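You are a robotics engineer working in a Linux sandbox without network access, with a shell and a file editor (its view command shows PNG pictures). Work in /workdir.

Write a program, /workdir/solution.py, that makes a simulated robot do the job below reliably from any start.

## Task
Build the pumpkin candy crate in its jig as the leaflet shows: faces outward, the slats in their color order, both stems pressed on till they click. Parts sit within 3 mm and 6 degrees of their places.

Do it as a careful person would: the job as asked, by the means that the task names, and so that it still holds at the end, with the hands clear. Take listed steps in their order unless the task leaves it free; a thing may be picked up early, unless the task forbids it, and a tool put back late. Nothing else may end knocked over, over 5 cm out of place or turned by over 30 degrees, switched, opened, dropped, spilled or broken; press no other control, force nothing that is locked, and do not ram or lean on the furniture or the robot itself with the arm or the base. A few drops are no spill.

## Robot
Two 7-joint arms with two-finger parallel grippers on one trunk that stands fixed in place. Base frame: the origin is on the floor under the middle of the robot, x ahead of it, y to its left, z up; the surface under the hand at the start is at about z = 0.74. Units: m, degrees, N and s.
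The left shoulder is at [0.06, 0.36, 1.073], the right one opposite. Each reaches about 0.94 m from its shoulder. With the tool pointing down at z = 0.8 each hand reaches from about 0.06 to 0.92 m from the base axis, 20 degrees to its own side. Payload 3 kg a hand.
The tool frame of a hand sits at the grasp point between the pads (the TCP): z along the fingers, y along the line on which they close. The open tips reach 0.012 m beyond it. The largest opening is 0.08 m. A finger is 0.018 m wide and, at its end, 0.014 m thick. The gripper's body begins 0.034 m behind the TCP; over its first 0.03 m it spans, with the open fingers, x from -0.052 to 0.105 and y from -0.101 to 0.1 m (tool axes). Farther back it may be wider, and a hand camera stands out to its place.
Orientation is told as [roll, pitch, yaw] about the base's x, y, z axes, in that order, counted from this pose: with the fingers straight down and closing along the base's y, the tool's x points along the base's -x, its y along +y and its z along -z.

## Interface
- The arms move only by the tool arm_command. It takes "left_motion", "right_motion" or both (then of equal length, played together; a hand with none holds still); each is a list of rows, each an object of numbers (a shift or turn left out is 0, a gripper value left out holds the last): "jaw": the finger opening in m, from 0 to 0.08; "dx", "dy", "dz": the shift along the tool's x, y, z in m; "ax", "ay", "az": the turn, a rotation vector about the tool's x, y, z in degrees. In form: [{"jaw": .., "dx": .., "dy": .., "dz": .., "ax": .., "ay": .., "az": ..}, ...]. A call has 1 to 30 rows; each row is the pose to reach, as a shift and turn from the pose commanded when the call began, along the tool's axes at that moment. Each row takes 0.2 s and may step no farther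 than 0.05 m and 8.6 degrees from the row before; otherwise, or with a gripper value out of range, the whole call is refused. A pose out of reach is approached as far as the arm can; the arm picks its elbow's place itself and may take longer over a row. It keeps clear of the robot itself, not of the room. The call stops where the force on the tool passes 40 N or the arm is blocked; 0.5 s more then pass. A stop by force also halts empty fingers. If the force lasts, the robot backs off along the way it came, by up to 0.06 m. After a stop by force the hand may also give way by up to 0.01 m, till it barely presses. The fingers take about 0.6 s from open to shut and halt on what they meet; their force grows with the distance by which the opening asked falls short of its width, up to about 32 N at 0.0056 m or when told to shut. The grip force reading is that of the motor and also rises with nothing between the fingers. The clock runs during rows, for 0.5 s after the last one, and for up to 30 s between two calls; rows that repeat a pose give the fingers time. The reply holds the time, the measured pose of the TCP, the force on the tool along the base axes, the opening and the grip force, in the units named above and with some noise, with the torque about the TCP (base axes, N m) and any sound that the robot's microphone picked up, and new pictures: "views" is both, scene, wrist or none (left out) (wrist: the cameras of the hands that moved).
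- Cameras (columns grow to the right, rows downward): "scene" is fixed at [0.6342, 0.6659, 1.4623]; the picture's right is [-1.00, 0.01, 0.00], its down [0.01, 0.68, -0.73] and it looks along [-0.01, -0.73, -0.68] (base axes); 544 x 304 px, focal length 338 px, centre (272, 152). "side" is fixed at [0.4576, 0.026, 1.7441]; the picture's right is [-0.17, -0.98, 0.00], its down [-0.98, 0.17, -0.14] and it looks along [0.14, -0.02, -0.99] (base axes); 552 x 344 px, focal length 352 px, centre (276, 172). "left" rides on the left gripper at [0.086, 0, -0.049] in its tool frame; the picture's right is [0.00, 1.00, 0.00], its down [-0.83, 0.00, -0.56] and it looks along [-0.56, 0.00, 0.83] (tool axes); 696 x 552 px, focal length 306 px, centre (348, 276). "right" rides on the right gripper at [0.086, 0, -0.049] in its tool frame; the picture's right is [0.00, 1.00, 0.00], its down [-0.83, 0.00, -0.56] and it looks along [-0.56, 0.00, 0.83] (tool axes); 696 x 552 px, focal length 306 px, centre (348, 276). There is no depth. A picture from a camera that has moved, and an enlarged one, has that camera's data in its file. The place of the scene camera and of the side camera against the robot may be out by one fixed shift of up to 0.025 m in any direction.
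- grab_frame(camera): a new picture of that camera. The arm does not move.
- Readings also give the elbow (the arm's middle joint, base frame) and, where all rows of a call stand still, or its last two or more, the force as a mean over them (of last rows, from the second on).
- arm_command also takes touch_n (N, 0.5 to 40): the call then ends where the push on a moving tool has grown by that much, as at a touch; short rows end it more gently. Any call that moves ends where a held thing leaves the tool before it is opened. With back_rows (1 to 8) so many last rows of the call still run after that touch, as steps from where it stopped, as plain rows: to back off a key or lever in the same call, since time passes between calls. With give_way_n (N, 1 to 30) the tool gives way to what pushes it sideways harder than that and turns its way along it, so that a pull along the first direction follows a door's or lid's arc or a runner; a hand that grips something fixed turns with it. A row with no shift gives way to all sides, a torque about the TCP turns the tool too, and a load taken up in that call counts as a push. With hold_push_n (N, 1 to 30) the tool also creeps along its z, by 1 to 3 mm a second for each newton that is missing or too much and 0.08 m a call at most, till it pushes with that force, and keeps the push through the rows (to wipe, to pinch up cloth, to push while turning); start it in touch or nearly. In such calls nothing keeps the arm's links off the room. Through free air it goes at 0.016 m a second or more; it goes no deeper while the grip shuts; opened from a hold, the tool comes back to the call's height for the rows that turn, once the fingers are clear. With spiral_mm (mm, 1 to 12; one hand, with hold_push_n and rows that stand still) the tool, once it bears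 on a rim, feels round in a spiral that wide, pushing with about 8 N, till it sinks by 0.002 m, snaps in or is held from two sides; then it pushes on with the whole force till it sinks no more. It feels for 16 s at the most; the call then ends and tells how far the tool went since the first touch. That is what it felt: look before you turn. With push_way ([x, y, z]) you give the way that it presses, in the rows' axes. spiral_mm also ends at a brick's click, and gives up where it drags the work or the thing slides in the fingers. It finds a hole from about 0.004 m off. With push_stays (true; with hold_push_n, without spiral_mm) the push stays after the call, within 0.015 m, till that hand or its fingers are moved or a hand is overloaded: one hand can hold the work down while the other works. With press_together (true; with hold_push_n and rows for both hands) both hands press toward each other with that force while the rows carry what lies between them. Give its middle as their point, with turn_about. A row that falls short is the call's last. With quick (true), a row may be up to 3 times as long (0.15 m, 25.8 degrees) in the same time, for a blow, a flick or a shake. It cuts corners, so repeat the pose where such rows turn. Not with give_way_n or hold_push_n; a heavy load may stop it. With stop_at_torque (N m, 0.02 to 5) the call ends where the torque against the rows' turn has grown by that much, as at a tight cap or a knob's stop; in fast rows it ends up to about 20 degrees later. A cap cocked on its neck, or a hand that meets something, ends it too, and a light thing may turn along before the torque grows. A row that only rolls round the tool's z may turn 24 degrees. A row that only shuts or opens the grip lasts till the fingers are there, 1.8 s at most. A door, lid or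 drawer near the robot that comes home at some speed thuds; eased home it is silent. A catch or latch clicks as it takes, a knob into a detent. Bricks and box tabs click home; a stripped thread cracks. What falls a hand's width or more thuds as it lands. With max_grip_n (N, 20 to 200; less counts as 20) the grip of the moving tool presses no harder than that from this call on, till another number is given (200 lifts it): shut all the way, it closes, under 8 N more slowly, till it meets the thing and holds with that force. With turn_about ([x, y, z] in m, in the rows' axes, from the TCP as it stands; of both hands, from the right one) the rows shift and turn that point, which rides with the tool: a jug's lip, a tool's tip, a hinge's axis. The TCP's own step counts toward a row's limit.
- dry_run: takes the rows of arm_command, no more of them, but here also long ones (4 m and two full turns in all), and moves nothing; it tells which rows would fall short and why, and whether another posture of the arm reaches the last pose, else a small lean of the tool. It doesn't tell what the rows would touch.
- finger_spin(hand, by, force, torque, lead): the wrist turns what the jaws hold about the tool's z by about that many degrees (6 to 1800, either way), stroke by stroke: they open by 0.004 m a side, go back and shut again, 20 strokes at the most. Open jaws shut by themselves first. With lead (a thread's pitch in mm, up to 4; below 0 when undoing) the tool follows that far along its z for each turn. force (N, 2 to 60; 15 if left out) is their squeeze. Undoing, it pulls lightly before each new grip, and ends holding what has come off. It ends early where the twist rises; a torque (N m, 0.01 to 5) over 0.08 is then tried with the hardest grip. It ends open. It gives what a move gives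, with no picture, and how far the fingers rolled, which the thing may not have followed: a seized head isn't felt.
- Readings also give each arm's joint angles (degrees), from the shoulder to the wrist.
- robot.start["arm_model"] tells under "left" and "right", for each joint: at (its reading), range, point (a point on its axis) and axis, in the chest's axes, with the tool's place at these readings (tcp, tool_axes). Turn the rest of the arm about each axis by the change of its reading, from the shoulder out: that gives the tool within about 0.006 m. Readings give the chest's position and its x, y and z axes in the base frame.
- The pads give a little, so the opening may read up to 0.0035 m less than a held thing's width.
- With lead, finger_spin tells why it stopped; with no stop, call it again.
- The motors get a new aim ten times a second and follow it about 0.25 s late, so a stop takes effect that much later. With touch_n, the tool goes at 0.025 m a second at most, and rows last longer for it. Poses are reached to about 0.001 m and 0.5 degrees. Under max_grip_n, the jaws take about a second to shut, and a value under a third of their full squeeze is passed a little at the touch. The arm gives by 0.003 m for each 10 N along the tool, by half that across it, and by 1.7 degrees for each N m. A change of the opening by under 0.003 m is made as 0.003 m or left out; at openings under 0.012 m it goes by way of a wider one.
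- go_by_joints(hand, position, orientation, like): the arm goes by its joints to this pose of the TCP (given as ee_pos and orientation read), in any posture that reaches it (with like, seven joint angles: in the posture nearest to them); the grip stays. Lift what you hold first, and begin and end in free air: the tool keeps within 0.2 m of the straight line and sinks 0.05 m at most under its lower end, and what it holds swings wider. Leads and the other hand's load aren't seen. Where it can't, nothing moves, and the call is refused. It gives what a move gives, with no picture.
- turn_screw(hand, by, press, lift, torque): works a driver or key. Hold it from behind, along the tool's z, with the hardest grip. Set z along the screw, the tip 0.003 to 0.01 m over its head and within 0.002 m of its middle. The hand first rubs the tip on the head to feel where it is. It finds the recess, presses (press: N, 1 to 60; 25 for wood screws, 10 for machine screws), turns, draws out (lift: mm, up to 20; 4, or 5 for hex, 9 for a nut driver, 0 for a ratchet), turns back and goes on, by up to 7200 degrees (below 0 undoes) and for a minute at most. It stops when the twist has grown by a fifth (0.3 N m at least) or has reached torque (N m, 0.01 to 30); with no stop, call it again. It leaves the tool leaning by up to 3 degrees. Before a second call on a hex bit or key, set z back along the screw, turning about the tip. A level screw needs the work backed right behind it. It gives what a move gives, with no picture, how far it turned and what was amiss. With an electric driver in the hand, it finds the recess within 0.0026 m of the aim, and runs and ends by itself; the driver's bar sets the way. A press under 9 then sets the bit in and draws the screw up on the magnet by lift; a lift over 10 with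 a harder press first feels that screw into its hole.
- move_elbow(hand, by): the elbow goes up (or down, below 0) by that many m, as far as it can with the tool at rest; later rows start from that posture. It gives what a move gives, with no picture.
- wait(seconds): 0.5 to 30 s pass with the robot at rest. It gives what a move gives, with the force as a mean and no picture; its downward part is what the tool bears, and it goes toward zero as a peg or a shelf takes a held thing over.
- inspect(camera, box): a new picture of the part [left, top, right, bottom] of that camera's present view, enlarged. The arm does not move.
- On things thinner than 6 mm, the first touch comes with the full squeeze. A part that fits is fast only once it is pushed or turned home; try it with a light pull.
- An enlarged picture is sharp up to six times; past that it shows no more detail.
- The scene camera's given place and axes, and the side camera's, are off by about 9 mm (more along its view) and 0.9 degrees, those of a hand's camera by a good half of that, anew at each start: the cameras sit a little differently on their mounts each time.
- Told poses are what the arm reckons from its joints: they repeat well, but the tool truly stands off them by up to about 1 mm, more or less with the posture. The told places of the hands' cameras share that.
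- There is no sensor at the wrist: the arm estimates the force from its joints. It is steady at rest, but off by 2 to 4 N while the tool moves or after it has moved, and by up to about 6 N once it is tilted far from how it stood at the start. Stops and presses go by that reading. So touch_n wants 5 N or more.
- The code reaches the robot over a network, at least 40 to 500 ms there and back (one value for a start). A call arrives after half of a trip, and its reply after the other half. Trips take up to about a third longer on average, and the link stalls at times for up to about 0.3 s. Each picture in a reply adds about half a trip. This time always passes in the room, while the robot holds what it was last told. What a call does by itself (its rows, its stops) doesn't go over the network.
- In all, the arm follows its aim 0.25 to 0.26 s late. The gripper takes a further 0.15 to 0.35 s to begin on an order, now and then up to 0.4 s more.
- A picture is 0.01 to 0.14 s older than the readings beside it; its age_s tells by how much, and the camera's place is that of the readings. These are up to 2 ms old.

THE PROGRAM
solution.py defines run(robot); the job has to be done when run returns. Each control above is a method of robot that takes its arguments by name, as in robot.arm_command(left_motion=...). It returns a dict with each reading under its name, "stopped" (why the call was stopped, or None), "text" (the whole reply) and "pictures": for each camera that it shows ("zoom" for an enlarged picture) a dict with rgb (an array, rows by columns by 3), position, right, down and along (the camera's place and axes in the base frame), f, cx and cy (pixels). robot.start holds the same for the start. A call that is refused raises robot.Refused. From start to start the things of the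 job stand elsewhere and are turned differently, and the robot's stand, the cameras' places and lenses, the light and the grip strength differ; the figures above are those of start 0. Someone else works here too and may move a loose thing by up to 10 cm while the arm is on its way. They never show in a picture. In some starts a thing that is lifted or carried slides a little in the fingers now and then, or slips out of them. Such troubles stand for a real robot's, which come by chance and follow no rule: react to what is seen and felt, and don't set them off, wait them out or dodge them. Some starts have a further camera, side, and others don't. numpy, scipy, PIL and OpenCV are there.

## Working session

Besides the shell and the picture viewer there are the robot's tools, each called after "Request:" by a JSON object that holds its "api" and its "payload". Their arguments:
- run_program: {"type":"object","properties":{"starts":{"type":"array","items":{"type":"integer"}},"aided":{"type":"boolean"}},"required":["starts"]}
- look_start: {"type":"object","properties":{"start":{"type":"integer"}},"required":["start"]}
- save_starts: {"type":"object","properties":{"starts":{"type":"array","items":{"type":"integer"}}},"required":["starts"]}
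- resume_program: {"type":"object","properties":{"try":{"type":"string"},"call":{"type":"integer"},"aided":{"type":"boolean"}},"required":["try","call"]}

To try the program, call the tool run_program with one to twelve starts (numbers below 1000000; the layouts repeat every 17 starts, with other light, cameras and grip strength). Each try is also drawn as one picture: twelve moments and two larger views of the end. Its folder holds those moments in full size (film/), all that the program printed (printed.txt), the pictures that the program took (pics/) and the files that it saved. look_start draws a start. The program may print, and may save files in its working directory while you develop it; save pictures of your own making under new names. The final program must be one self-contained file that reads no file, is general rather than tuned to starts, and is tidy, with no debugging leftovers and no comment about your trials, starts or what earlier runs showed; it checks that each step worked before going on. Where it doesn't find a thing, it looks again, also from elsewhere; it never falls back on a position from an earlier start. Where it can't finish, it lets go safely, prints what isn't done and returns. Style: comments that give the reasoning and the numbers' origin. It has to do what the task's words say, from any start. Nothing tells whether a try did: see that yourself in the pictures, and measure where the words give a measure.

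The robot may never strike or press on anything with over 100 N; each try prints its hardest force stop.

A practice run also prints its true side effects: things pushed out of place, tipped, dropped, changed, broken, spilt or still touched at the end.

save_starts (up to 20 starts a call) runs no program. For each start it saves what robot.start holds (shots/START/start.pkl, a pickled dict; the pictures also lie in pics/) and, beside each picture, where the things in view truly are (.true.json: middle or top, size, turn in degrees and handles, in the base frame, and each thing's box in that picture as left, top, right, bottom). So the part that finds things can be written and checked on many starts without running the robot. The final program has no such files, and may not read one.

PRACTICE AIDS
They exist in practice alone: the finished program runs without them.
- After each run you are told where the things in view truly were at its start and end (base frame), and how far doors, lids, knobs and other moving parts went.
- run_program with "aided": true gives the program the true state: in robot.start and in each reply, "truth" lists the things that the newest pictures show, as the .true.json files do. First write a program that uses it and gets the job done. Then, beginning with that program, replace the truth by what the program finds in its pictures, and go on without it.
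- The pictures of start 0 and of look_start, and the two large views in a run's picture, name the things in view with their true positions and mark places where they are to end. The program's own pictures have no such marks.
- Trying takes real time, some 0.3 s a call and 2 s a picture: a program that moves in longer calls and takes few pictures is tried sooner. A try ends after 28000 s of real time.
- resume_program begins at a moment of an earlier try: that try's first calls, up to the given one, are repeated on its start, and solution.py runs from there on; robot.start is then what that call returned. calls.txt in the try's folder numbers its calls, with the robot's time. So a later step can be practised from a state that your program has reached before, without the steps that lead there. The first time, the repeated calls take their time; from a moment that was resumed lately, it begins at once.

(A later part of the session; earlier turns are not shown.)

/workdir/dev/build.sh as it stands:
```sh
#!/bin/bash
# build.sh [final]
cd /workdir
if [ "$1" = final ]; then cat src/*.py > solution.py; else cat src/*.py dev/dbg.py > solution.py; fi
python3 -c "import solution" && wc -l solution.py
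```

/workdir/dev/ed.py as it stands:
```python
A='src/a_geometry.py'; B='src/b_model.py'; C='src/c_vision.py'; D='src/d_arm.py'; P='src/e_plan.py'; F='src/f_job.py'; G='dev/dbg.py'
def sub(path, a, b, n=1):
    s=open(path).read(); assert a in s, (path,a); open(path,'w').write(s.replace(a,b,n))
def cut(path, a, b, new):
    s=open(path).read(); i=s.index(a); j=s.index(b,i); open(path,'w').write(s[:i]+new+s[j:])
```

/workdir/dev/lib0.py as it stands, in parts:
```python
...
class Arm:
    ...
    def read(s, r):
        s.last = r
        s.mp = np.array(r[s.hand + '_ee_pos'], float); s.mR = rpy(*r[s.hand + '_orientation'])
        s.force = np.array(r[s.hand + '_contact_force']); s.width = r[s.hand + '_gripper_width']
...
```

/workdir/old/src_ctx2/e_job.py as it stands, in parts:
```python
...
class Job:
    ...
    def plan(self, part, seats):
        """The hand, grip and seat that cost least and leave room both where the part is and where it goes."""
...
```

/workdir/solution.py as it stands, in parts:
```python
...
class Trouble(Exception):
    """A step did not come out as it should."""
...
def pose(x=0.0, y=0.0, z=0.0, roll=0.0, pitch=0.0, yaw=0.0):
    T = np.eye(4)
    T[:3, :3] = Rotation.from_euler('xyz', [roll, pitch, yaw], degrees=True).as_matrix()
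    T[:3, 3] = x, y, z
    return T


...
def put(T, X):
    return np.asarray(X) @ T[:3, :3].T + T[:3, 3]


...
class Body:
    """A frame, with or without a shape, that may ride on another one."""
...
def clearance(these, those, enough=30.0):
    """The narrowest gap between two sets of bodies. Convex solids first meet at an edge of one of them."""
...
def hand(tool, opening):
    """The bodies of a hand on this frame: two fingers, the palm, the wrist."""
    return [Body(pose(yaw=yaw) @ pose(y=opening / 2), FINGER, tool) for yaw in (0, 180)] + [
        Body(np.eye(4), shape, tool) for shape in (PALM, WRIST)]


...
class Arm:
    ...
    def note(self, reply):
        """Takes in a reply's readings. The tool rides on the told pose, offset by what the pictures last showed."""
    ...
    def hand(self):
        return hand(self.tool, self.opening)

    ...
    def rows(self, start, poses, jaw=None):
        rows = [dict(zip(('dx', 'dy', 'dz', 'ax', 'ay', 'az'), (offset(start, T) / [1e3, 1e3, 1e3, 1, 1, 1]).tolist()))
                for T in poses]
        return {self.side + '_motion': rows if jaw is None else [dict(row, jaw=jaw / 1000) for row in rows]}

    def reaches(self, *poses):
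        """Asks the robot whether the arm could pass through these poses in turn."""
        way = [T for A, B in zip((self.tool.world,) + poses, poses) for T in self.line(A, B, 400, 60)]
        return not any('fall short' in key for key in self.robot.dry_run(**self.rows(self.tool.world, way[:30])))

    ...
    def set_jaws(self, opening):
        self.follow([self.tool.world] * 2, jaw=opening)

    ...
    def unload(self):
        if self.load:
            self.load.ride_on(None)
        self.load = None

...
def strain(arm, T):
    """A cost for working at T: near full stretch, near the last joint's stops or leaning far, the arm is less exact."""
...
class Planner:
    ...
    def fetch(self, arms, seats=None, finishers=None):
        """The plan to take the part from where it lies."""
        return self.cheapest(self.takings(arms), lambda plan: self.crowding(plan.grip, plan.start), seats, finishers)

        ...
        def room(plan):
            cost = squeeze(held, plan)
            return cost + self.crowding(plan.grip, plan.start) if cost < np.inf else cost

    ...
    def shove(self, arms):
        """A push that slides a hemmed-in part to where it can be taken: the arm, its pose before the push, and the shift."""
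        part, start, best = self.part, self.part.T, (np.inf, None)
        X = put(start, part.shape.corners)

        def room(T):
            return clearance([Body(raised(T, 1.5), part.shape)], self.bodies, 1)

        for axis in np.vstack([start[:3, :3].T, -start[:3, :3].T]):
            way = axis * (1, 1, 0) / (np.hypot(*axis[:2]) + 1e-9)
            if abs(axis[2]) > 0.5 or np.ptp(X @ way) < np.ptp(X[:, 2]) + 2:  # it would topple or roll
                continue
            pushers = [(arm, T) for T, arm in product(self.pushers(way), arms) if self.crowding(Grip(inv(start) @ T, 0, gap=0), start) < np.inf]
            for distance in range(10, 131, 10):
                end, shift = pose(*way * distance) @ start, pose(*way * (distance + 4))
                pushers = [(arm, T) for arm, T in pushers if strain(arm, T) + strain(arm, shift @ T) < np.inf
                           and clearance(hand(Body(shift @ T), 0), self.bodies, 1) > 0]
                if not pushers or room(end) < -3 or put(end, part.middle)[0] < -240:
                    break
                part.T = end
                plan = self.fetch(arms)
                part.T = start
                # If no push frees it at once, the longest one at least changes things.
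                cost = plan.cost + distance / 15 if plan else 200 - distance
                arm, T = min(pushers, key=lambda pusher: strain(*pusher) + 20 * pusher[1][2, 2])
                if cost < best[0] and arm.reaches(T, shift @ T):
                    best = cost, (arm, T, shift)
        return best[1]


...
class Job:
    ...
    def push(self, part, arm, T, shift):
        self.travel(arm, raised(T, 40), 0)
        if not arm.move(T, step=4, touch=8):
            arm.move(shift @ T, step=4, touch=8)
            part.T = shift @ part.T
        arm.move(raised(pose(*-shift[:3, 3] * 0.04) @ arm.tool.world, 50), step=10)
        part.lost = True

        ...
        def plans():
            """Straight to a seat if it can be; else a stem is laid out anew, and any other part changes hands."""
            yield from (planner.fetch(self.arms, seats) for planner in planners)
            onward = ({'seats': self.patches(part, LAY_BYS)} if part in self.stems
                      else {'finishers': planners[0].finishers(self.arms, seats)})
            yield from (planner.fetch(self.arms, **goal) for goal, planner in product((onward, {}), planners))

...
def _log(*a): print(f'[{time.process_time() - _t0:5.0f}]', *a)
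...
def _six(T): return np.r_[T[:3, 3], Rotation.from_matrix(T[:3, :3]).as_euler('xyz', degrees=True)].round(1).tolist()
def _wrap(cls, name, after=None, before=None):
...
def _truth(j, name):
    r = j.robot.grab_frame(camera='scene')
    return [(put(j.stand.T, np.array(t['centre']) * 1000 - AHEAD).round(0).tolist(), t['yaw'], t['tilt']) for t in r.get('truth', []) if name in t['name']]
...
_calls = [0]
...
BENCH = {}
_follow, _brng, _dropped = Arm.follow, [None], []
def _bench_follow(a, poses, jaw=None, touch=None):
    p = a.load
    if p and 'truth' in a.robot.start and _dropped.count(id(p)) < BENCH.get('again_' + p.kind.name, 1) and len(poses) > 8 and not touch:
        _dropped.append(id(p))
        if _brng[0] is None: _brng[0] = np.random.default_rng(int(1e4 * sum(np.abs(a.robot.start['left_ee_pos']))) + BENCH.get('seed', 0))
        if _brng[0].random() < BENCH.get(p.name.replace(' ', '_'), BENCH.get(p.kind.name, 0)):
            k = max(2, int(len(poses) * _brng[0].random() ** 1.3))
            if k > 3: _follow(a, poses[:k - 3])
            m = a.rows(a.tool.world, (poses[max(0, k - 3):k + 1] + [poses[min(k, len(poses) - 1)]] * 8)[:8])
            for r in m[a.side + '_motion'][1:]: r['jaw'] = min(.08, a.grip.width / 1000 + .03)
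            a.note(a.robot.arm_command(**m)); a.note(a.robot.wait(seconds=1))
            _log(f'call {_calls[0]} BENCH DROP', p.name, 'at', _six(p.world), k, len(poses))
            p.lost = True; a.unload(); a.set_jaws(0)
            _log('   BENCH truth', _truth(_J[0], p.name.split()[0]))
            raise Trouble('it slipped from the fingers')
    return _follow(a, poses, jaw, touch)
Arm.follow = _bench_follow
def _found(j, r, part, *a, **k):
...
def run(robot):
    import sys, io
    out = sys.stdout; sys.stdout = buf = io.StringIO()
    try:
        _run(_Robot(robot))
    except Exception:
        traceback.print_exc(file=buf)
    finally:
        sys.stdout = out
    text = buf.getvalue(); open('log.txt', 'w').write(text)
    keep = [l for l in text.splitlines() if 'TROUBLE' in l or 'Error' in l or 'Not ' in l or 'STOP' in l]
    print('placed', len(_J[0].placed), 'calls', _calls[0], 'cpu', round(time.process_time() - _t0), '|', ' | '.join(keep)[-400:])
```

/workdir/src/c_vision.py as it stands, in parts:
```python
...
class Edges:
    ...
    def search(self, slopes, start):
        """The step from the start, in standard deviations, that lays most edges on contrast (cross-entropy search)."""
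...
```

```bash
cd /workdir; cat > /tmp/e.py <<'E'
exec(open('dev/ed.py').read())
cut(P,"            for distance in range(10, 131, 10):","        return best[1]",'''            plans = [None]
            for distance in range(10, 131, 10):
                end, shift = pose(*way * distance) @ start, pose(*way * (distance - 5 + 4))
                pushers = [(arm, T) for arm, T in pushers if strain(arm, T) + strain(arm, shift @ T) < np.inf
                           and clearance(hand(Body(shift @ T), 0), self.bodies, 1) > 0]
                if not pushers or room(end) < -3 or put(end, part.middle)[0] < -240:
                    break
                part.T = end
                plans.append(self.fetch(arms))
                part.T = start
                # The push ends between two places where it can be taken. If there are none, a long one changes most.
                cost = max(plan.cost for plan in plans[-2:]) + distance / 15 if all(plans[-2:]) else 200 - distance
                arm, T = min(pushers, key=lambda pusher: strain(*pusher) + 20 * pusher[1][2, 2])
                if cost < best[0] and arm.reaches(T, shift @ T):
                    best = cost, (arm, T, shift)
''')
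sub(F,"            part.T = shift @ part.T\n","            part.T = pose(*shift[:3, 3] * (1 - 4 / np.linalg.norm(shift[:3, 3]))) @ part.T\n")
cut(G,"def _bench_follow(","Arm.follow = _bench_follow",'''_due = {}
def _bench_pick(j, p, plan):
    if 'truth' not in j.robot.start: return
    if _brng[0] is None: _brng[0] = np.random.default_rng(int(1e4 * sum(np.abs(j.robot.start['left_ee_pos']))) + BENCH.get('seed', 0))
    _due.clear()
    if _dropped.count(id(p)) < BENCH.get('again_' + p.kind.name, 1):
        _dropped.append(id(p))
        if _brng[0].random() < BENCH.get(p.name.replace(' ', '_'), BENCH.get(p.kind.name, 0)): _due[id(p)] = int(_brng[0].uniform(*BENCH.get('rows', (6, 24))))
_wrap(Job, 'pick', before=_bench_pick)
def _bench_follow(a, poses, jaw=None, touch=None):
    p = a.load
    if p and id(p) in _due and not touch and jaw is None:
        k = _due[id(p)]; _due[id(p)] -= len(poses)
        if k <= len(poses):
            del _due[id(p)]
            if k > 3: _follow(a, poses[:k - 3])
            m = a.rows(a.tool.world, (poses[max(0, k - 3):k + 1] + [poses[min(k, len(poses) - 1)]] * 8)[:8])
            for r in m[a.side + '_motion'][1:]: r['jaw'] = min(.08, a.grip.width / 1000 + .03)
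            a.note(a.robot.arm_command(**m)); a.note(a.robot.wait(seconds=1))
            _log(f'call {_calls[0]} BENCH DROP', p.name, 'at', _six(p.world), k, len(poses))
            p.lost = True; a.unload(); a.set_jaws(0)
            _log('   BENCH truth', _truth(_J[0], p.name.split()[0]))
            raise Trouble('it slipped from the fingers')
    return _follow(a, poses, jaw, touch)
''')
cut(G,"    keep = [l for l","XXXX" if 0 else "    print('placed'","""    keep = [l[8:].replace('TROUBLE ', '').replace('call ', '')[:44] for l in text.splitlines() if 'TROUBLE' in l and 'slipped' not in l or 'Error' in l or 'STOP' in l and 'left the' not in l]
""")
sub(G,"'|', ' | '.join(keep)[-400:])","'drops', text.count('BENCH DROP'), '+', text.count('left the tool'), 'gave up', text.count('could not be put'), '|', ' |'.join(keep)[-140:])")
E
python3 /tmp/e.py; dev/build.sh; echo "BENCH.update(end=.3, slat=.3, divider=.6, dowel=.6, stem=.7, again_stem=2, seed=1)" >> solution.py
```

```text
1761 solution.py
```

Request:
{"api": "run_program", "payload": {"starts": [48,49,50,51,52,53,54,55,56,57,58,59], "aided": true}}

```text
start 48: the program ran to its end; ended at 1240 s after 732 calls; force stops 0; side effects: none; picture: runs/026_start48/film.png
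truly, at the start (base frame, m): pumpkin end middle [0.766, -0.23, 0.815], turned 90.0 degrees; crate divider middle [0.606, -0.23, 0.794], turned -90.0 degrees; pumpkin end middle [0.766, -0.315, 0.815], turned -90.0 degrees; crate divider middle [0.606, -0.315, 0.794], turned -90.0 degrees; black crate slat middle [0.66, 0.195, 0.765], turned -90.0 degrees; black crate slat middle [0.786, 0.195, 0.765], turned -90.0 degrees; green crate slat middle [0.576, 0.195, 0.765], turned -90.0 degrees; green crate slat middle [0.702, 0.195, 0.765], turned -90.0 degrees; purple crate slat middle [0.618, 0.195, 0.765], turned -90.0 degrees; purple crate slat middle [0.744, 0.195, 0.765], turned -90.0 degrees; dowel handle middle [0.595, -0.04, 0.765], turned -90.0 degrees; pumpkin stem middle [0.596, 0.082, 0.772], turned -90.0 degrees; pumpkin stem middle [0.673, -0.367, 0.76], turned 11.0 degrees; crate assembly board middle [0.701, -0.04, 0.753], turned -90.0 degrees; pumpkin lid middle [0.786, -0.465, 0.777], turned -90.0 degrees
truly, at the end (base frame, m): pumpkin end middle [0.751, 0.043, 0.817], turned 90.0 degrees; crate divider middle [0.751, -0.015, 0.796], turned -90.0 degrees; pumpkin end middle [0.751, -0.121, 0.817], turned -90.0 degrees; crate divider middle [0.751, -0.064, 0.796], turned -90.0 degrees; black crate slat middle [0.799, -0.039, 0.782], turned -90.0 degrees; black crate slat middle [0.703, -0.04, 0.782], turned -90.0 degrees; green crate slat middle [0.799, -0.038, 0.808], turned -90.0 degrees; green crate slat middle [0.703, -0.039, 0.808], turned -90.0 degrees; purple crate slat middle [0.799, -0.039, 0.834], turned -90.0 degrees; purple crate slat middle [0.703, -0.039, 0.834], turned -90.0 degrees; dowel handle middle [0.751, -0.038, 0.873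], turned -90.0 degrees; pumpkin stem middle [0.639, 0.011, 0.76], turned -120.0 degrees; pumpkin stem middle [0.62, -0.116, 0.76], turned 71.0 degrees; crate floor middle [0.751, -0.039, 0.759], turned -90.0 degrees; folded orange t-shirt middle [0.706, 0.446, 0.771], turned -89.0 degrees; crate assembly board middle [0.701, -0.04, 0.753], turned -90.0 degrees
placed 11 calls 732 cpu 250 drops 4 + 0 gave up 1 | out of r |729 the stem could not be put in place |731 the left arm did not get there: out of r |732 the left arm did not get there: out of r

start 49: the program ran to its end; ended at 1850 s after 991 calls; force stops 0; side effects: none; picture: runs/026_start49/film.png
truly, at the start (base frame, m): pumpkin end middle [0.766, -0.23, 0.815], turned 90.0 degrees; crate divider middle [0.606, -0.23, 0.794], turned -90.0 degrees; pumpkin end middle [0.766, -0.315, 0.815], turned -90.0 degrees; crate divider middle [0.606, -0.315, 0.794], turned -90.0 degrees; black crate slat middle [0.66, 0.195, 0.765], turned -90.0 degrees; black crate slat middle [0.786, 0.195, 0.765], turned -90.0 degrees; green crate slat middle [0.576, 0.195, 0.765], turned -90.0 degrees; green crate slat middle [0.702, 0.195, 0.765], turned -90.0 degrees; purple crate slat middle [0.618, 0.195, 0.765], turned -90.0 degrees; purple crate slat middle [0.744, 0.195, 0.765], turned -90.0 degrees; dowel handle middle [0.595, -0.04, 0.765], turned -90.0 degrees; pumpkin stem middle [0.596, 0.082, 0.772], turned -90.0 degrees; pumpkin stem middle [0.618, -0.181, 0.761], turned -38.0 degrees; folded orange t-shirt middle [0.706, 0.445, 0.771], turned -89.0 degrees; folded orange t-shirt middle [0.716, 0.449, 0.75], turned -91.0 degrees; crate assembly board middle [0.701, -0.04, 0.753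], turned -90.0 degrees
truly, at the end (base frame, m): pumpkin end middle [0.752, 0.042, 0.817], turned 90.0 degrees; crate divider middle [0.751, -0.016, 0.796], turned -90.0 degrees; pumpkin end middle [0.751, -0.122, 0.817], turned -90.0 degrees; crate divider middle [0.751, -0.064, 0.796], turned -90.0 degrees; black crate slat middle [0.799, -0.04, 0.782], turned -90.0 degrees; black crate slat middle [0.704, -0.04, 0.782], turned -90.0 degrees; green crate slat middle [0.799, -0.04, 0.808], turned -90.0 degrees; green crate slat middle [0.704, -0.04, 0.808], turned -90.0 degrees; purple crate slat middle [0.8, -0.04, 0.834], turned -90.0 degrees; purple crate slat middle [0.704, -0.04, 0.834], turned -90.0 degrees; dowel handle middle [0.751, -0.039, 0.873], turned -90.0 degrees; pumpkin stem middle [0.752, 0.046, 0.89], turned -89.0 degrees; pumpkin stem middle [0.751, -0.126, 0.89], turned 133.0 degrees
placed 13 calls 991 cpu 384 drops 6 + 3 gave up 0 | 123 the right arm did not get there: stopped |888 it is not where it was

start 50: the program ran to its end; ended at 844 s after 410 calls; force stops 0; side effects: none; picture: runs/026_start50/film.png
truly, at the start (base frame, m): pumpkin end middle [0.766, -0.13, 0.815], turned 90.0 degrees; crate divider middle [0.606, -0.13, 0.794], turned -90.0 degrees; pumpkin end middle [0.766, -0.215, 0.815], turned -90.0 degrees; crate divider middle [0.606, -0.215, 0.794], turned -90.0 degrees; black crate slat middle [0.66, 0.295, 0.765], turned -90.0 degrees; black crate slat middle [0.786, 0.295, 0.765], turned -90.0 degrees; green crate slat middle [0.576, 0.295, 0.765], turned -90.0 degrees; green crate slat middle [0.702, 0.295, 0.765], turned -90.0 degrees; purple crate slat middle [0.618,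 0.295, 0.765], turned -90.0 degrees; purple crate slat middle [0.744, 0.295, 0.765], turned -90.0 degrees; dowel handle middle [0.595, 0.06, 0.765], turned -90.0 degrees; pumpkin stem middle [0.596, 0.182, 0.772], turned -90.0 degrees; pumpkin stem middle [0.832, -0.079, 0.76], turned -174.0 degrees; pumpkin lid middle [0.786, -0.365, 0.777], turned -90.0 degrees; plywood bat middle [0.858, -0.365, 0.776], turned -90.0 degrees; hopper tube middle [0.928, -0.365, 0.81], turned -90.0 degrees
truly, at the end (base frame, m): pumpkin end middle [0.751, 0.143, 0.817], turned 90.0 degrees; crate divider middle [0.606, -0.13, 0.794], turned -90.0 degrees; pumpkin end middle [0.751, -0.021, 0.817], turned -90.0 degrees; crate divider middle [0.606, -0.215, 0.794], turned -90.0 degrees; black crate slat middle [0.66, 0.295, 0.765], turned -90.0 degrees; black crate slat middle [0.751, 0.247, 0.773], turned -92.0 degrees; green crate slat middle [0.576, 0.295, 0.765], turned -90.0 degrees; green crate slat middle [0.702, 0.295, 0.765], turned -90.0 degrees; purple crate slat middle [0.618, 0.295, 0.765], turned -90.0 degrees; purple crate slat middle [0.743, 0.295, 0.765], turned -90.0 degrees; dowel handle middle [0.595, 0.06, 0.765], turned -90.0 degrees; pumpkin stem middle [0.596, 0.182, 0.772], turned -90.0 degrees; pumpkin stem middle [0.641, -0.02, 0.76], turned 130.0 degrees
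placed 2 calls 410 cpu 308 drops 1 + 1 gave up 2 | can get at it |374 no hand can get at it |392 no hand can get at it |410 no hand can get at it |410 the black slat could not be put in place

start 51: the program ran to its end; ended at 4485 s after 2414 calls; force stops 0; side effects: cr stem2 on the floor; picture: runs/026_start51/film.png
truly, at the start (base frame, m): pumpkin end middle [0.766, -0.18, 0.815], turned 90.0 degrees; crate divider middle [0.606, -0.18, 0.794], turned -90.0 degrees; pumpkin end middle [0.766, -0.265, 0.815], turned -90.0 degrees; crate divider middle [0.606, -0.265, 0.794], turned -90.0 degrees; black crate slat middle [0.66, 0.245, 0.765], turned -90.0 degrees; black crate slat middle [0.786, 0.245, 0.765], turned -90.0 degrees; green crate slat middle [0.576, 0.245, 0.765], turned -90.0 degrees; green crate slat middle [0.702, 0.245, 0.765], turned -90.0 degrees; purple crate slat middle [0.618, 0.245, 0.765], turned -90.0 degrees; purple crate slat middle [0.744, 0.245, 0.765], turned -90.0 degrees; dowel handle middle [0.595, 0.01, 0.765], turned -90.0 degrees; pumpkin stem middle [0.596, 0.132, 0.772], turned -90.0 degrees; pumpkin stem middle [0.631, -0.102, 0.76], turned 105.0 degrees; crate floor middle [0.751, 0.01, 0.759], turned -90.0 degrees; crate assembly board middle [0.701, 0.01, 0.753], turned -90.0 degrees; folded orange t-shirt middle [0.706, 0.495, 0.771], turned -89.0 degrees
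truly, at the end (base frame, m): pumpkin end middle [0.751, 0.092, 0.817], turned 90.0 degrees; crate divider middle [0.752, -0.014, 0.796], turned -90.0 degrees; pumpkin end middle [0.752, -0.072, 0.817], turned -90.0 degrees; crate divider middle [0.752, 0.034, 0.796], turned -90.0 degrees; black crate slat middle [0.703, 0.01, 0.782], turned -90.0 degrees; black crate slat middle [0.8, 0.01, 0.782], turned -90.0 degrees; green crate slat middle [0.703, 0.01, 0.808], turned -90.0 degrees; green crate slat middle [0.8, 0.011, 0.808], turned -90.0 degrees; purple crate slat middle [0.8, 0.01, 0.834], turned -90.0 degrees; purple crate slat middle [0.703, 0.01, 0.834], turned -90.0 degrees; dowel handle middle [0.751, 0.011, 0.873], turned -90.0 degrees; pumpkin stem middle [0.752, -0.076, 0.89], turned -91.0 degrees; pumpkin stem middle [0.428, -0.628, 0.011], turned 68.0 degrees
placed 13 calls 2414 cpu 1034 drops 8 + 7 gave up 1 | e seen |2065 it is nowhere to be seen |2139 it is nowhere to be seen |2213 it is nowhere to be seen |2213 the stem could not be put in place

start 52: the program ran to its end; ended at 846 s after 402 calls; force stops 0; side effects: cr green2 is still touched; picture: runs/026_start52/film.png
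truly, at the start (base frame, m): pumpkin end middle [0.766, -0.18, 0.815], turned 90.0 degrees; crate divider middle [0.606, -0.18, 0.794], turned -90.0 degrees; pumpkin end middle [0.766, -0.265, 0.815], turned -90.0 degrees; crate divider middle [0.606, -0.265, 0.794], turned -90.0 degrees; black crate slat middle [0.66, 0.245, 0.765], turned -90.0 degrees; black crate slat middle [0.786, 0.245, 0.765], turned -90.0 degrees; green crate slat middle [0.576, 0.245, 0.765], turned -90.0 degrees; green crate slat middle [0.702, 0.245, 0.765], turned -90.0 degrees; purple crate slat middle [0.618, 0.245, 0.765], turned -90.0 degrees; purple crate slat middle [0.744, 0.245, 0.765], turned -90.0 degrees; dowel handle middle [0.595, 0.01, 0.765], turned -90.0 degrees; pumpkin stem middle [0.596, 0.132, 0.772], turned -90.0 degrees; pumpkin stem middle [0.919, -0.128, 0.751], turned -172.0 degrees; folded orange t-shirt middle [0.706, 0.496, 0.771], turned -89.0 degrees; folded orange t-shirt middle [0.716, 0.5, 0.75], turned -91.0 degrees
truly, at the end (base frame, m): pumpkin end middle [0.75, 0.093, 0.817], turned 90.0 degrees; crate divider middle [0.606, -0.18, 0.794], turned -90.0 degrees; pumpkin end middle [0.751, -0.071, 0.817], turned -90.0 degrees; crate divider middle [0.606, -0.265, 0.794], turned -90.0 degrees; black crate slat middle [0.703, 0.01, 0.782], turned -90.0 degrees; black crate slat middle [0.799, 0.012, 0.782], turned -90.0 degrees; green crate slat middle [0.703, 0.01, 0.808], turned -90.0 degrees; green crate slat middle [0.796, 0.038, 0.891], turned -90.0 degrees; purple crate slat middle [0.618, 0.245, 0.765], turned -90.0 degrees; purple crate slat middle [0.744, 0.245, 0.765], turned -90.0 degrees; dowel handle middle [0.595, 0.01, 0.765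], turned -90.0 degrees; pumpkin stem middle [0.596, 0.132, 0.772], turned -90.0 degrees; pumpkin stem middle [0.628, -0.112, 0.76], turned 104.0 degrees; crate floor middle [0.751, 0.011, 0.759], turned -90.0 degrees; crate assembly board middle [0.701, 0.01, 0.753], turned -90.0 degrees; crate leaflet middle [1.045, 0.086, 0.873], turned -97.0 degrees
placed 5 calls 402 cpu 168 drops 2 + 0 gave up 2 | hand |402 there is no free way for the right hand |402 the green slat could not be put in place |402 there is no free way for the right hand

start 53: the program ran to its end; ended at 1979 s after 1290 calls; force stops 0; side effects: none; picture: runs/026_start53/film.png
truly, at the start (base frame, m): pumpkin end middle [0.766, -0.13, 0.815], turned 90.0 degrees; crate divider middle [0.606, -0.13, 0.794], turned -90.0 degrees; pumpkin end middle [0.766, -0.215, 0.815], turned -90.0 degrees; crate divider middle [0.606, -0.215, 0.794], turned -90.0 degrees; black crate slat middle [0.66, 0.295, 0.765], turned -90.0 degrees; black crate slat middle [0.786, 0.295, 0.765], turned -90.0 degrees; green crate slat middle [0.576, 0.295, 0.765], turned -90.0 degrees; green crate slat middle [0.702, 0.295, 0.765], turned -90.0 degrees; purple crate slat middle [0.618, 0.295, 0.765], turned -90.0 degrees; purple crate slat middle [0.744, 0.295, 0.765], turned -90.0 degrees; dowel handle middle [0.595, 0.06, 0.765], turned -90.0 degrees; pumpkin stem middle [0.596, 0.182, 0.772], turned -90.0 degrees; pumpkin stem middle [0.643, -0.074, 0.76], turned 159.0 degrees; crate assembly board middle [0.701, 0.06, 0.753], turned -90.0 degrees; pumpkin lid middle [0.786, -0.365, 0.777], turned -90.0 degrees; crate floor middle [0.751, 0.06, 0.759], turned -90.0 degrees
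truly, at the end (base frame, m): pumpkin end middle [0.751, 0.142, 0.817], turned 90.0 degrees; crate divider middle [0.751, 0.036, 0.796], turned -90.0 degrees; pumpkin end middle [0.751, -0.022, 0.817], turned -90.0 degrees; crate divider middle [0.751, 0.084, 0.796], turned -90.0 degrees; black crate slat middle [0.703, 0.061, 0.782], turned -90.0 degrees; black crate slat middle [0.799, 0.06, 0.782], turned -90.0 degrees; green crate slat middle [0.704, 0.061, 0.808], turned -90.0 degrees; green crate slat middle [0.799, 0.06, 0.808], turned -90.0 degrees; purple crate slat middle [0.704, 0.06, 0.834], turned -90.0 degrees; purple crate slat middle [0.799, 0.06, 0.834], turned -90.0 degrees; dowel handle middle [0.751, 0.06, 0.873], turned -90.0 degrees; pumpkin stem middle [0.751, 0.147, 0.89], turned -89.0 degrees; pumpkin stem middle [0.751, -0.026, 0.89], turned 136.0 degrees
placed 13 calls 1290 cpu 454 drops 7 + 0 gave up 0 |

start 54: the program ran to its end; ended at 1417 s after 662 calls; force stops 0; side effects: cr green1 is still touched; picture: runs/026_start54/film.png
truly, at the start (base frame, m): pumpkin end middle [0.766, -0.18, 0.815], turned 90.0 degrees; crate divider middle [0.606, -0.18, 0.794], turned -90.0 degrees; pumpkin end middle [0.766, -0.265, 0.815], turned -90.0 degrees; crate divider middle [0.606, -0.265, 0.794], turned -90.0 degrees; black crate slat middle [0.66, 0.245, 0.765], turned -90.0 degrees; black crate slat middle [0.786, 0.245, 0.765], turned -90.0 degrees; green crate slat middle [0.576, 0.245, 0.765], turned -90.0 degrees; green crate slat middle [0.702, 0.245, 0.765], turned -90.0 degrees; purple crate slat middle [0.618, 0.245, 0.765], turned -90.0 degrees; purple crate slat middle [0.744, 0.245, 0.765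], turned -90.0 degrees; dowel handle middle [0.595, 0.01, 0.765], turned -90.0 degrees; pumpkin stem middle [0.66, -0.048, 0.76], turned 100.0 degrees; pumpkin stem middle [0.596, -0.112, 0.772], turned -90.0 degrees; pumpkin lid middle [0.786, -0.415, 0.777], turned -90.0 degrees; crate assembly board middle [0.701, 0.01, 0.753], turned -90.0 degrees; plywood bat middle [0.858, -0.415, 0.776], turned -90.0 degrees
truly, at the end (base frame, m): pumpkin end middle [0.751, 0.092, 0.817], turned 90.0 degrees; crate divider middle [0.606, -0.18, 0.794], turned -90.0 degrees; pumpkin end middle [0.751, -0.072, 0.817], turned -90.0 degrees; crate divider middle [0.606, -0.265, 0.794], turned -90.0 degrees; black crate slat middle [0.703, 0.01, 0.782], turned -90.0 degrees; black crate slat middle [0.799, 0.01, 0.782], turned -90.0 degrees; green crate slat middle [0.653, 0.25, 0.807], turned -44.0 degrees; green crate slat middle [0.799, 0.01, 0.808], turned -90.0 degrees; purple crate slat middle [0.618, 0.245, 0.765], turned -90.0 degrees; purple crate slat middle [0.744, 0.245, 0.765], turned -90.0 degrees; dowel handle middle [0.595, 0.01, 0.765], turned -90.0 degrees; pumpkin stem middle [0.562, -0.07, 0.76], turned 120.0 degrees; pumpkin stem middle [0.595, -0.111, 0.772], turned -92.0 degrees; folded orange t-shirt middle [0.706, 0.496, 0.771], turned -89.0 degrees; folded orange t-shirt middle [0.716, 0.5, 0.75], turned -91.0 degrees; crate floor middle [0.751, 0.01, 0.759], turned -90.0 degrees
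placed 5 calls 662 cpu 407 drops 3 + 3 gave up 2 | 658 there is nowhere to lay it |661 there is nowhere to lay it |661 the green slat could not be put in place |662 there is nowhere to lay it

start 55: the program ran to its end; ended at 1463 s after 646 calls; force stops 0; side effects: none; picture: runs/026_start55/film.png
truly, at the start (base frame, m): pumpkin end middle [0.766, -0.13, 0.815], turned 90.0 degrees; crate divider middle [0.606, -0.13, 0.794], turned -90.0 degrees; pumpkin end middle [0.766, -0.215, 0.815], turned -90.0 degrees; crate divider middle [0.606, -0.215, 0.794], turned -90.0 degrees; black crate slat middle [0.66, 0.295, 0.765], turned -90.0 degrees; black crate slat middle [0.786, 0.295, 0.765], turned -90.0 degrees; green crate slat middle [0.576, 0.295, 0.765], turned -90.0 degrees; green crate slat middle [0.702, 0.295, 0.765], turned -90.0 degrees; purple crate slat middle [0.618, 0.295, 0.765], turned -90.0 degrees; purple crate slat middle [0.744, 0.295, 0.765], turned -90.0 degrees; dowel handle middle [0.595, 0.06, 0.765], turned -90.0 degrees; pumpkin stem middle [0.563, 0.182, 0.76], turned 170.0 degrees; pumpkin stem middle [0.757, -0.081, 0.76], turned 3.0 degrees; crate floor middle [0.751, 0.06, 0.759], turned -90.0 degrees; crate assembly board middle [0.701, 0.06, 0.753], turned -90.0 degrees; folded orange t-shirt middle [0.706, 0.546, 0.771], turned -89.0 degrees
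truly, at the end (base frame, m): pumpkin end middle [0.751, 0.142, 0.817], turned 90.0 degrees; crate divider middle [0.605, -0.129, 0.794], turned -90.0 degrees; pumpkin end middle [0.681, -0.189, 0.817], turned 31.0 degrees; crate divider middle [0.606, -0.215, 0.794], turned -90.0 degrees; black crate slat middle [0.66, 0.295, 0.765], turned -90.0 degrees; black crate slat middle [0.786, 0.295, 0.765], turned -90.0 degrees; green crate slat middle [0.576, 0.295, 0.765], turned -90.0 degrees; green crate slat middle [0.702, 0.295, 0.765], turned -90.0 degrees; purple crate slat middle [0.618, 0.295, 0.765], turned -90.0 degrees; purple crate slat middle [0.744, 0.295, 0.765], turned -90.0 degrees; dowel handle middle [0.595, 0.06, 0.765], turned -90.0 degrees; pumpkin stem middle [0.563, 0.182, 0.76], turned 169.0 degrees; pumpkin stem middle [0.639, 0.141, 0.76], turned 156.0 degrees
placed 1 calls 646 cpu 581 drops 1 + 3 gave up 2 |  to be seen |464 it is nowhere to be seen |554 it is nowhere to be seen |643 it is nowhere to be seen |643 the end could not be put in place

start 56: the program ran to its end; ended at 2553 s after 1158 calls; force stops 0; side effects: none; picture: runs/026_start56/film.png
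truly, at the start (base frame, m): pumpkin end middle [0.766, -0.28, 0.815], turned 90.0 degrees; crate divider middle [0.606, -0.28, 0.794], turned -90.0 degrees; pumpkin end middle [0.766, -0.365, 0.815], turned -90.0 degrees; crate divider middle [0.606, -0.365, 0.794], turned -90.0 degrees; black crate slat middle [0.66, 0.145, 0.765], turned -90.0 degrees; black crate slat middle [0.786, 0.145, 0.765], turned -90.0 degrees; green crate slat middle [0.576, 0.145, 0.765], turned -90.0 degrees; green crate slat middle [0.702, 0.145, 0.765], turned -90.0 degrees; purple crate slat middle [0.618, 0.145, 0.765], turned -90.0 degrees; purple crate slat middle [0.744, 0.145, 0.765], turned -90.0 degrees; dowel handle middle [0.595, -0.09, 0.765], turned -90.0 degrees; pumpkin stem middle [0.596, 0.032, 0.772], turned -90.0 degrees; pumpkin stem middle [0.681, -0.225, 0.76], turned 19.0 degrees; crate assembly board middle [0.701, -0.09, 0.753], turned -90.0 degrees; crate floor middle [0.751, -0.09, 0.759], turned -90.0 degrees
truly, at the end (base frame, m): pumpkin end middle [0.752, -0.008, 0.817], turned 90.0 degrees; crate divider middle [0.751, -0.066, 0.796], turned -90.0 degrees; pumpkin end middle [0.752, -0.172, 0.817], turned -90.0 degrees; crate divider middle [0.751, -0.114, 0.796], turned -90.0 degrees; black crate slat middle [0.8, -0.09, 0.782], turned -90.0 degrees; black crate slat middle [0.704, -0.091, 0.782], turned -90.0 degrees; green crate slat middle [0.8, -0.09, 0.808], turned -90.0 degrees; green crate slat middle [0.704, -0.091, 0.808], turned -90.0 degrees; purple crate slat middle [0.704, -0.09, 0.834], turned -90.0 degrees; purple crate slat middle [0.799, -0.09, 0.834], turned 90.0 degrees; dowel handle middle [0.752, -0.089, 0.873], turned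 -90.0 degrees; pumpkin stem middle [0.752, -0.176, 0.89], turned 167.0 degrees; pumpkin stem middle [0.751, -0.003, 0.89], turned -135.0 degrees
placed 13 calls 1158 cpu 513 drops 7 + 1 gave up 0 | 409 the fingers did not close on it |820 it is not where it was

start 57: the program ran to its end; ended at 4132 s after 2155 calls; force stops 0; side effects: none; picture: runs/026_start57/film.png
truly, at the start (base frame, m): pumpkin end middle [0.766, -0.13, 0.815], turned 90.0 degrees; crate divider middle [0.606, -0.13, 0.794], turned -90.0 degrees; pumpkin end middle [0.766, -0.215, 0.815], turned -90.0 degrees; crate divider middle [0.606, -0.215, 0.794], turned -90.0 degrees; black crate slat middle [0.66, 0.295, 0.765], turned -90.0 degrees; black crate slat middle [0.786, 0.295, 0.765], turned -90.0 degrees; green crate slat middle [0.576, 0.295, 0.765], turned -90.0 degrees; green crate slat middle [0.702, 0.295, 0.765], turned -90.0 degrees; purple crate slat middle [0.618, 0.295, 0.765], turned -90.0 degrees; purple crate slat middle [0.744, 0.295, 0.765], turned -90.0 degrees; dowel handle middle [0.595, 0.06, 0.765], turned -90.0 degrees; pumpkin stem middle [0.596, 0.182, 0.772], turned -90.0 degrees; pumpkin stem middle [0.733, -0.287, 0.751], turned -87.0 degrees
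truly, at the end (base frame, m): pumpkin end middle [0.751, 0.142, 0.817], turned 90.0 degrees; crate divider middle [0.751, 0.084, 0.796], turned -90.0 degrees; pumpkin end middle [0.751, -0.022, 0.817], turned -90.0 degrees; crate divider middle [0.751, 0.036, 0.796], turned -90.0 degrees; black crate slat middle [0.799, 0.06, 0.782], turned -90.0 degrees; black crate slat middle [0.703, 0.06, 0.782], turned 90.0 degrees; green crate slat middle [0.703, 0.061, 0.808], turned -90.0 degrees; green crate slat middle [0.799, 0.06, 0.808], turned -90.0 degrees; purple crate slat middle [0.703, 0.061, 0.834], turned -90.0 degrees; purple crate slat middle [0.799, 0.061, 0.834], turned -90.0 degrees; dowel handle middle [0.751, 0.061, 0.873], turned -90.0 degrees; pumpkin stem middle [0.751, 0.147, 0.89], turned 14.0 degrees; pumpkin stem middle [0.721, -0.406, 0.751], turned 166.0 degrees
placed 13 calls 2155 cpu 1094 drops 9 + 2 gave up 1 | e to be seen |2062 it is nowhere to be seen |2062 the stem could not be put in place |2107 no hand can get at it |2123 no hand can get at it

start 58: the program ran to its end; ended at 3684 s after 1756 calls; force stops 0; side effects: cr stem1 on the floor; cr stem2 on the floor; picture: runs/026_start58/film.png
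truly, at the start (base frame, m): pumpkin end middle [0.766, -0.28, 0.815], turned 90.0 degrees; crate divider middle [0.606, -0.28, 0.794], turned -90.0 degrees; pumpkin end middle [0.766, -0.365, 0.815], turned -90.0 degrees; crate divider middle [0.606, -0.365, 0.794], turned -90.0 degrees; black crate slat middle [0.66, 0.145, 0.765], turned -90.0 degrees; black crate slat middle [0.786, 0.145, 0.765], turned -90.0 degrees; green crate slat middle [0.576, 0.145, 0.765], turned -90.0 degrees; green crate slat middle [0.702, 0.145, 0.765], turned -90.0 degrees; purple crate slat middle [0.618, 0.145, 0.765], turned -90.0 degrees; purple crate slat middle [0.744, 0.145, 0.765], turned -90.0 degrees; dowel handle middle [0.595, -0.09, 0.765], turned -90.0 degrees; pumpkin stem middle [0.596, 0.032, 0.772], turned -90.0 degrees; pumpkin stem middle [0.52, -0.316, 0.751], turned 176.0 degrees; crate assembly board middle [0.701, -0.09, 0.753], turned -90.0 degrees; crate floor middle [0.751, -0.09, 0.759], turned -90.0 degrees; folded orange t-shirt middle [0.706, 0.396, 0.771], turned -89.0 degrees
truly, at the end (base frame, m): pumpkin end middle [0.751, -0.009, 0.817], turned 90.0 degrees; crate divider middle [0.751, -0.066, 0.796], turned -90.0 degrees; pumpkin end middle [0.751, -0.172, 0.817], turned -90.0 degrees; crate divider middle [0.751, -0.114, 0.796], turned -90.0 degrees; black crate slat middle [0.799, -0.091, 0.782], turned 90.0 degrees; black crate slat middle [0.703, -0.091, 0.782], turned -90.0 degrees; green crate slat middle [0.799, -0.091, 0.808], turned -90.0 degrees; green crate slat middle [0.704, -0.091, 0.808], turned 90.0 degrees; purple crate slat middle [0.799, -0.09, 0.834], turned -90.0 degrees; purple crate slat middle [0.704, -0.09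, 0.834], turned -90.0 degrees; dowel handle middle [0.751, -0.09, 0.873], turned -90.0 degrees; pumpkin stem middle [0.242, 0.187, 0.011], turned -105.0 degrees; pumpkin stem middle [0.314, 0.083, 0.011], turned -90.0 degrees
placed 13 calls 1756 cpu 962 drops 10 + 1 gave up 2 | e seen |1590 it is nowhere to be seen |1655 it is nowhere to be seen |1727 it is nowhere to be seen |1727 the stem could not be put in place

start 59: the program ran to its end; ended at 1688 s after 971 calls; force stops 0; side effects: none; picture: runs/026_start59/film.png
truly, at the start (base frame, m): pumpkin end middle [0.766, -0.28, 0.815], turned 90.0 degrees; crate divider middle [0.606, -0.28, 0.794], turned -90.0 degrees; pumpkin end middle [0.766, -0.365, 0.815], turned -90.0 degrees; crate divider middle [0.606, -0.365, 0.794], turned -90.0 degrees; black crate slat middle [0.66, 0.145, 0.765], turned -90.0 degrees; black crate slat middle [0.786, 0.145, 0.765], turned -90.0 degrees; green crate slat middle [0.576, 0.145, 0.765], turned -90.0 degrees; green crate slat middle [0.702, 0.145, 0.765], turned -90.0 degrees; purple crate slat middle [0.618, 0.145, 0.765], turned -90.0 degrees; purple crate slat middle [0.744, 0.145, 0.765], turned -90.0 degrees; dowel handle middle [0.595, -0.09, 0.765], turned -90.0 degrees; pumpkin stem middle [0.596, 0.032, 0.772], turned -90.0 degrees; pumpkin stem middle [0.568, -0.167, 0.76], turned 113.0 degrees; crate assembly board middle [0.701, -0.09, 0.753], turned -90.0 degrees; crate floor middle [0.751, -0.09, 0.759], turned -90.0 degrees
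truly, at the end (base frame, m): pumpkin end middle [0.751, -0.007, 0.817], turned 90.0 degrees; crate divider middle [0.751, -0.065, 0.796], turned -90.0 degrees; pumpkin end middle [0.751, -0.171, 0.817], turned -90.0 degrees; crate divider middle [0.751, -0.113, 0.796], turned -90.0 degrees; black crate slat middle [0.8, -0.09, 0.782], turned -90.0 degrees; black crate slat middle [0.704, -0.09, 0.782], turned -90.0 degrees; green crate slat middle [0.8, -0.089, 0.808], turned -90.0 degrees; green crate slat middle [0.704, -0.09, 0.808], turned -90.0 degrees; purple crate slat middle [0.799, -0.09, 0.834], turned 90.0 degrees; purple crate slat middle [0.704, -0.09, 0.834], turned -90.0 degrees; dowel handle middle [0.752, -0.088, 0.873], turned -90.0 degrees; pumpkin stem middle [0.751, -0.176, 0.89], turned -102.0 degrees; pumpkin stem middle [0.751, -0.003, 0.89], turned -45.0 degrees
placed 13 calls 971 cpu 380 drops 5 + 0 gave up 0 |
```

```bash
cd /workdir; cat > dev/drops.py <<'E'
import re,sys,glob
for d in sorted(glob.glob(f'/workdir/runs/{sys.argv[1]}_*')):
    L=open(d+'/log.txt').read().splitlines(); last=''
    for i,l in enumerate(L):
        if re.search('PLAN|HANDOVER| insert ',l): last=l
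        m=re.search(r'BENCH DROP (.*) at \[(.*?)\]',l)
        real='left the tool' in l
        if not m and not real: continue
        if m: name=m[1]; at=[round(float(v)) for v in m[2].split(',')[:3]]
        else:
            name=re.search(r'(?:PLAN|HANDOVER|insert) (\w+(?: slat)?)',last)[1]; at='REAL '+re.search(r'row \d+',l)[0]+' '+re.search(r'call \d+ (\w+)',last)[1]+' w'+re.search(r' w (\d+)',last)[1]
        if len(sys.argv)>2 and sys.argv[2] not in name+str(at): continue
        f=next((x for x in L[i:i+400] if 'found centre' in x or 'nowhere to be' in x),'')
        t=next((x for x in L[i:i+4] if 'BENCH truth' in x),'')
        g=re.search(r'truth \[\(\[(.*?)\], (.*?), (\d+)',f)
        print(d[-2:],name,at,'->',([round(float(v)) for v in g[1].split(',')],g[3]) if g else 'LOST')
E
python3 dev/drops.py 026 stem; python3 dev/drops.py 026 REAL
```

```text
48 stem [-92, -82, 118] -> ([-123, -70, -9], '103')
48 stem [-117, 126, 106] -> ([-180, 123, -7], '109')
48 stem [-106, 132, 50] -> LOST
49 stem [-155, 123, 53] -> ([-155, 123, 3], '0')
49 stem [-155, 122, 53] -> ([-155, 122, 3], '0')
50 stem [87, -132, 73] -> ([82, -139, -9], '103')
51 stem REAL row 4 insert w26 -> ([-96, -80, -8], '103')
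51 stem [-168, 61, 103] -> LOST
51 stem [-142, 86, 122] -> ([-180, 113, -6], '109')
51 stem [-169, 113, 99] -> ([-229, 114, -17], '103')
52 stem [-112, -89, 70] -> ([-123, -124, -9], '103')
53 stem [-156, -102, 104] -> ([-156, -72, -9], '103')
53 stem [-182, -80, 13] -> ([-192, -87, -9], '103')
56 stem [-76, -132, 88] -> ([-61, -121, -1], '180')
56 stem [-148, 103, 120] -> ([-155, 123, 3], '0')
56 stem [-80, -78, 120] -> ([-91, -46, -1], '0')
56 stem REAL row 6 PLAN w25 -> ([-112, -63, -9], '103')
57 stem [1, 87, 137] -> ([-24, 132, -7], '109')
57 stem [-70, -284, 83] -> LOST
58 stem [-134, 68, 121] -> ([-202, 113, -9], '103')
58 stem [-155, 128, 52] -> LOST
58 stem [-180, -85, 13] -> ([-194, -94, -8], '103')
58 stem [-157, -95, 133] -> LOST
59 stem [-114, 14, 120] -> ([-120, 30, 0], '0')
59 stem [-120, 30, 121] -> ([-119, 31, 0], '0')
49 end REAL row 6 insert w20 -> ([-123, -211, 78], '90')
49 end REAL row 6 insert w20 -> ([-123, -211, 78], '90')
49 end REAL row 6 insert w20 -> ([-123, -211, 78], '90')
50 black slat REAL row 11 insert w6 -> ([0, 187, 4], '40')
51 end REAL row 8 insert w20 -> ([-138, -258, 79], '90')
51 end REAL row 8 insert w20 -> ([-138, -258, 79], '90')
51 end REAL row 8 insert w20 -> ([-138, -258, 79], '90')
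51 black slat REAL row 11 insert w6 -> ([25, 181, -4], '90')
51 purple slat REAL row 7 insert w6 -> ([-7, 236, -4], '0')
51 purple slat REAL row 4 insert w6 -> ([-7, 248, -4], '0')
51 stem REAL row 4 insert w26 -> ([-96, -80, -8], '103')
54 end REAL row 5 insert w20 -> ([-96, -122, 22], '92')
54 end REAL row 5 insert w20 -> ([-96, -122, 22], '92')
54 end REAL row 5 insert w20 -> ([-96, -122, 22], '92')
55 end REAL row 8 insert w20 -> LOST
55 end REAL row 8 insert w20 -> LOST
55 end REAL row 8 insert w20 -> LOST
56 stem REAL row 6 PLAN w25 -> ([-112, -63, -9], '103')
57 black slat REAL row 8 PLAN w6 -> ([-91, 239, -4], '0')
57 green slat REAL row 6 PLAN w6 -> ([-175, 238, -4], '0')
58 divider REAL row 4 PLAN w6 -> ([-146, -190, 26], '0')
```

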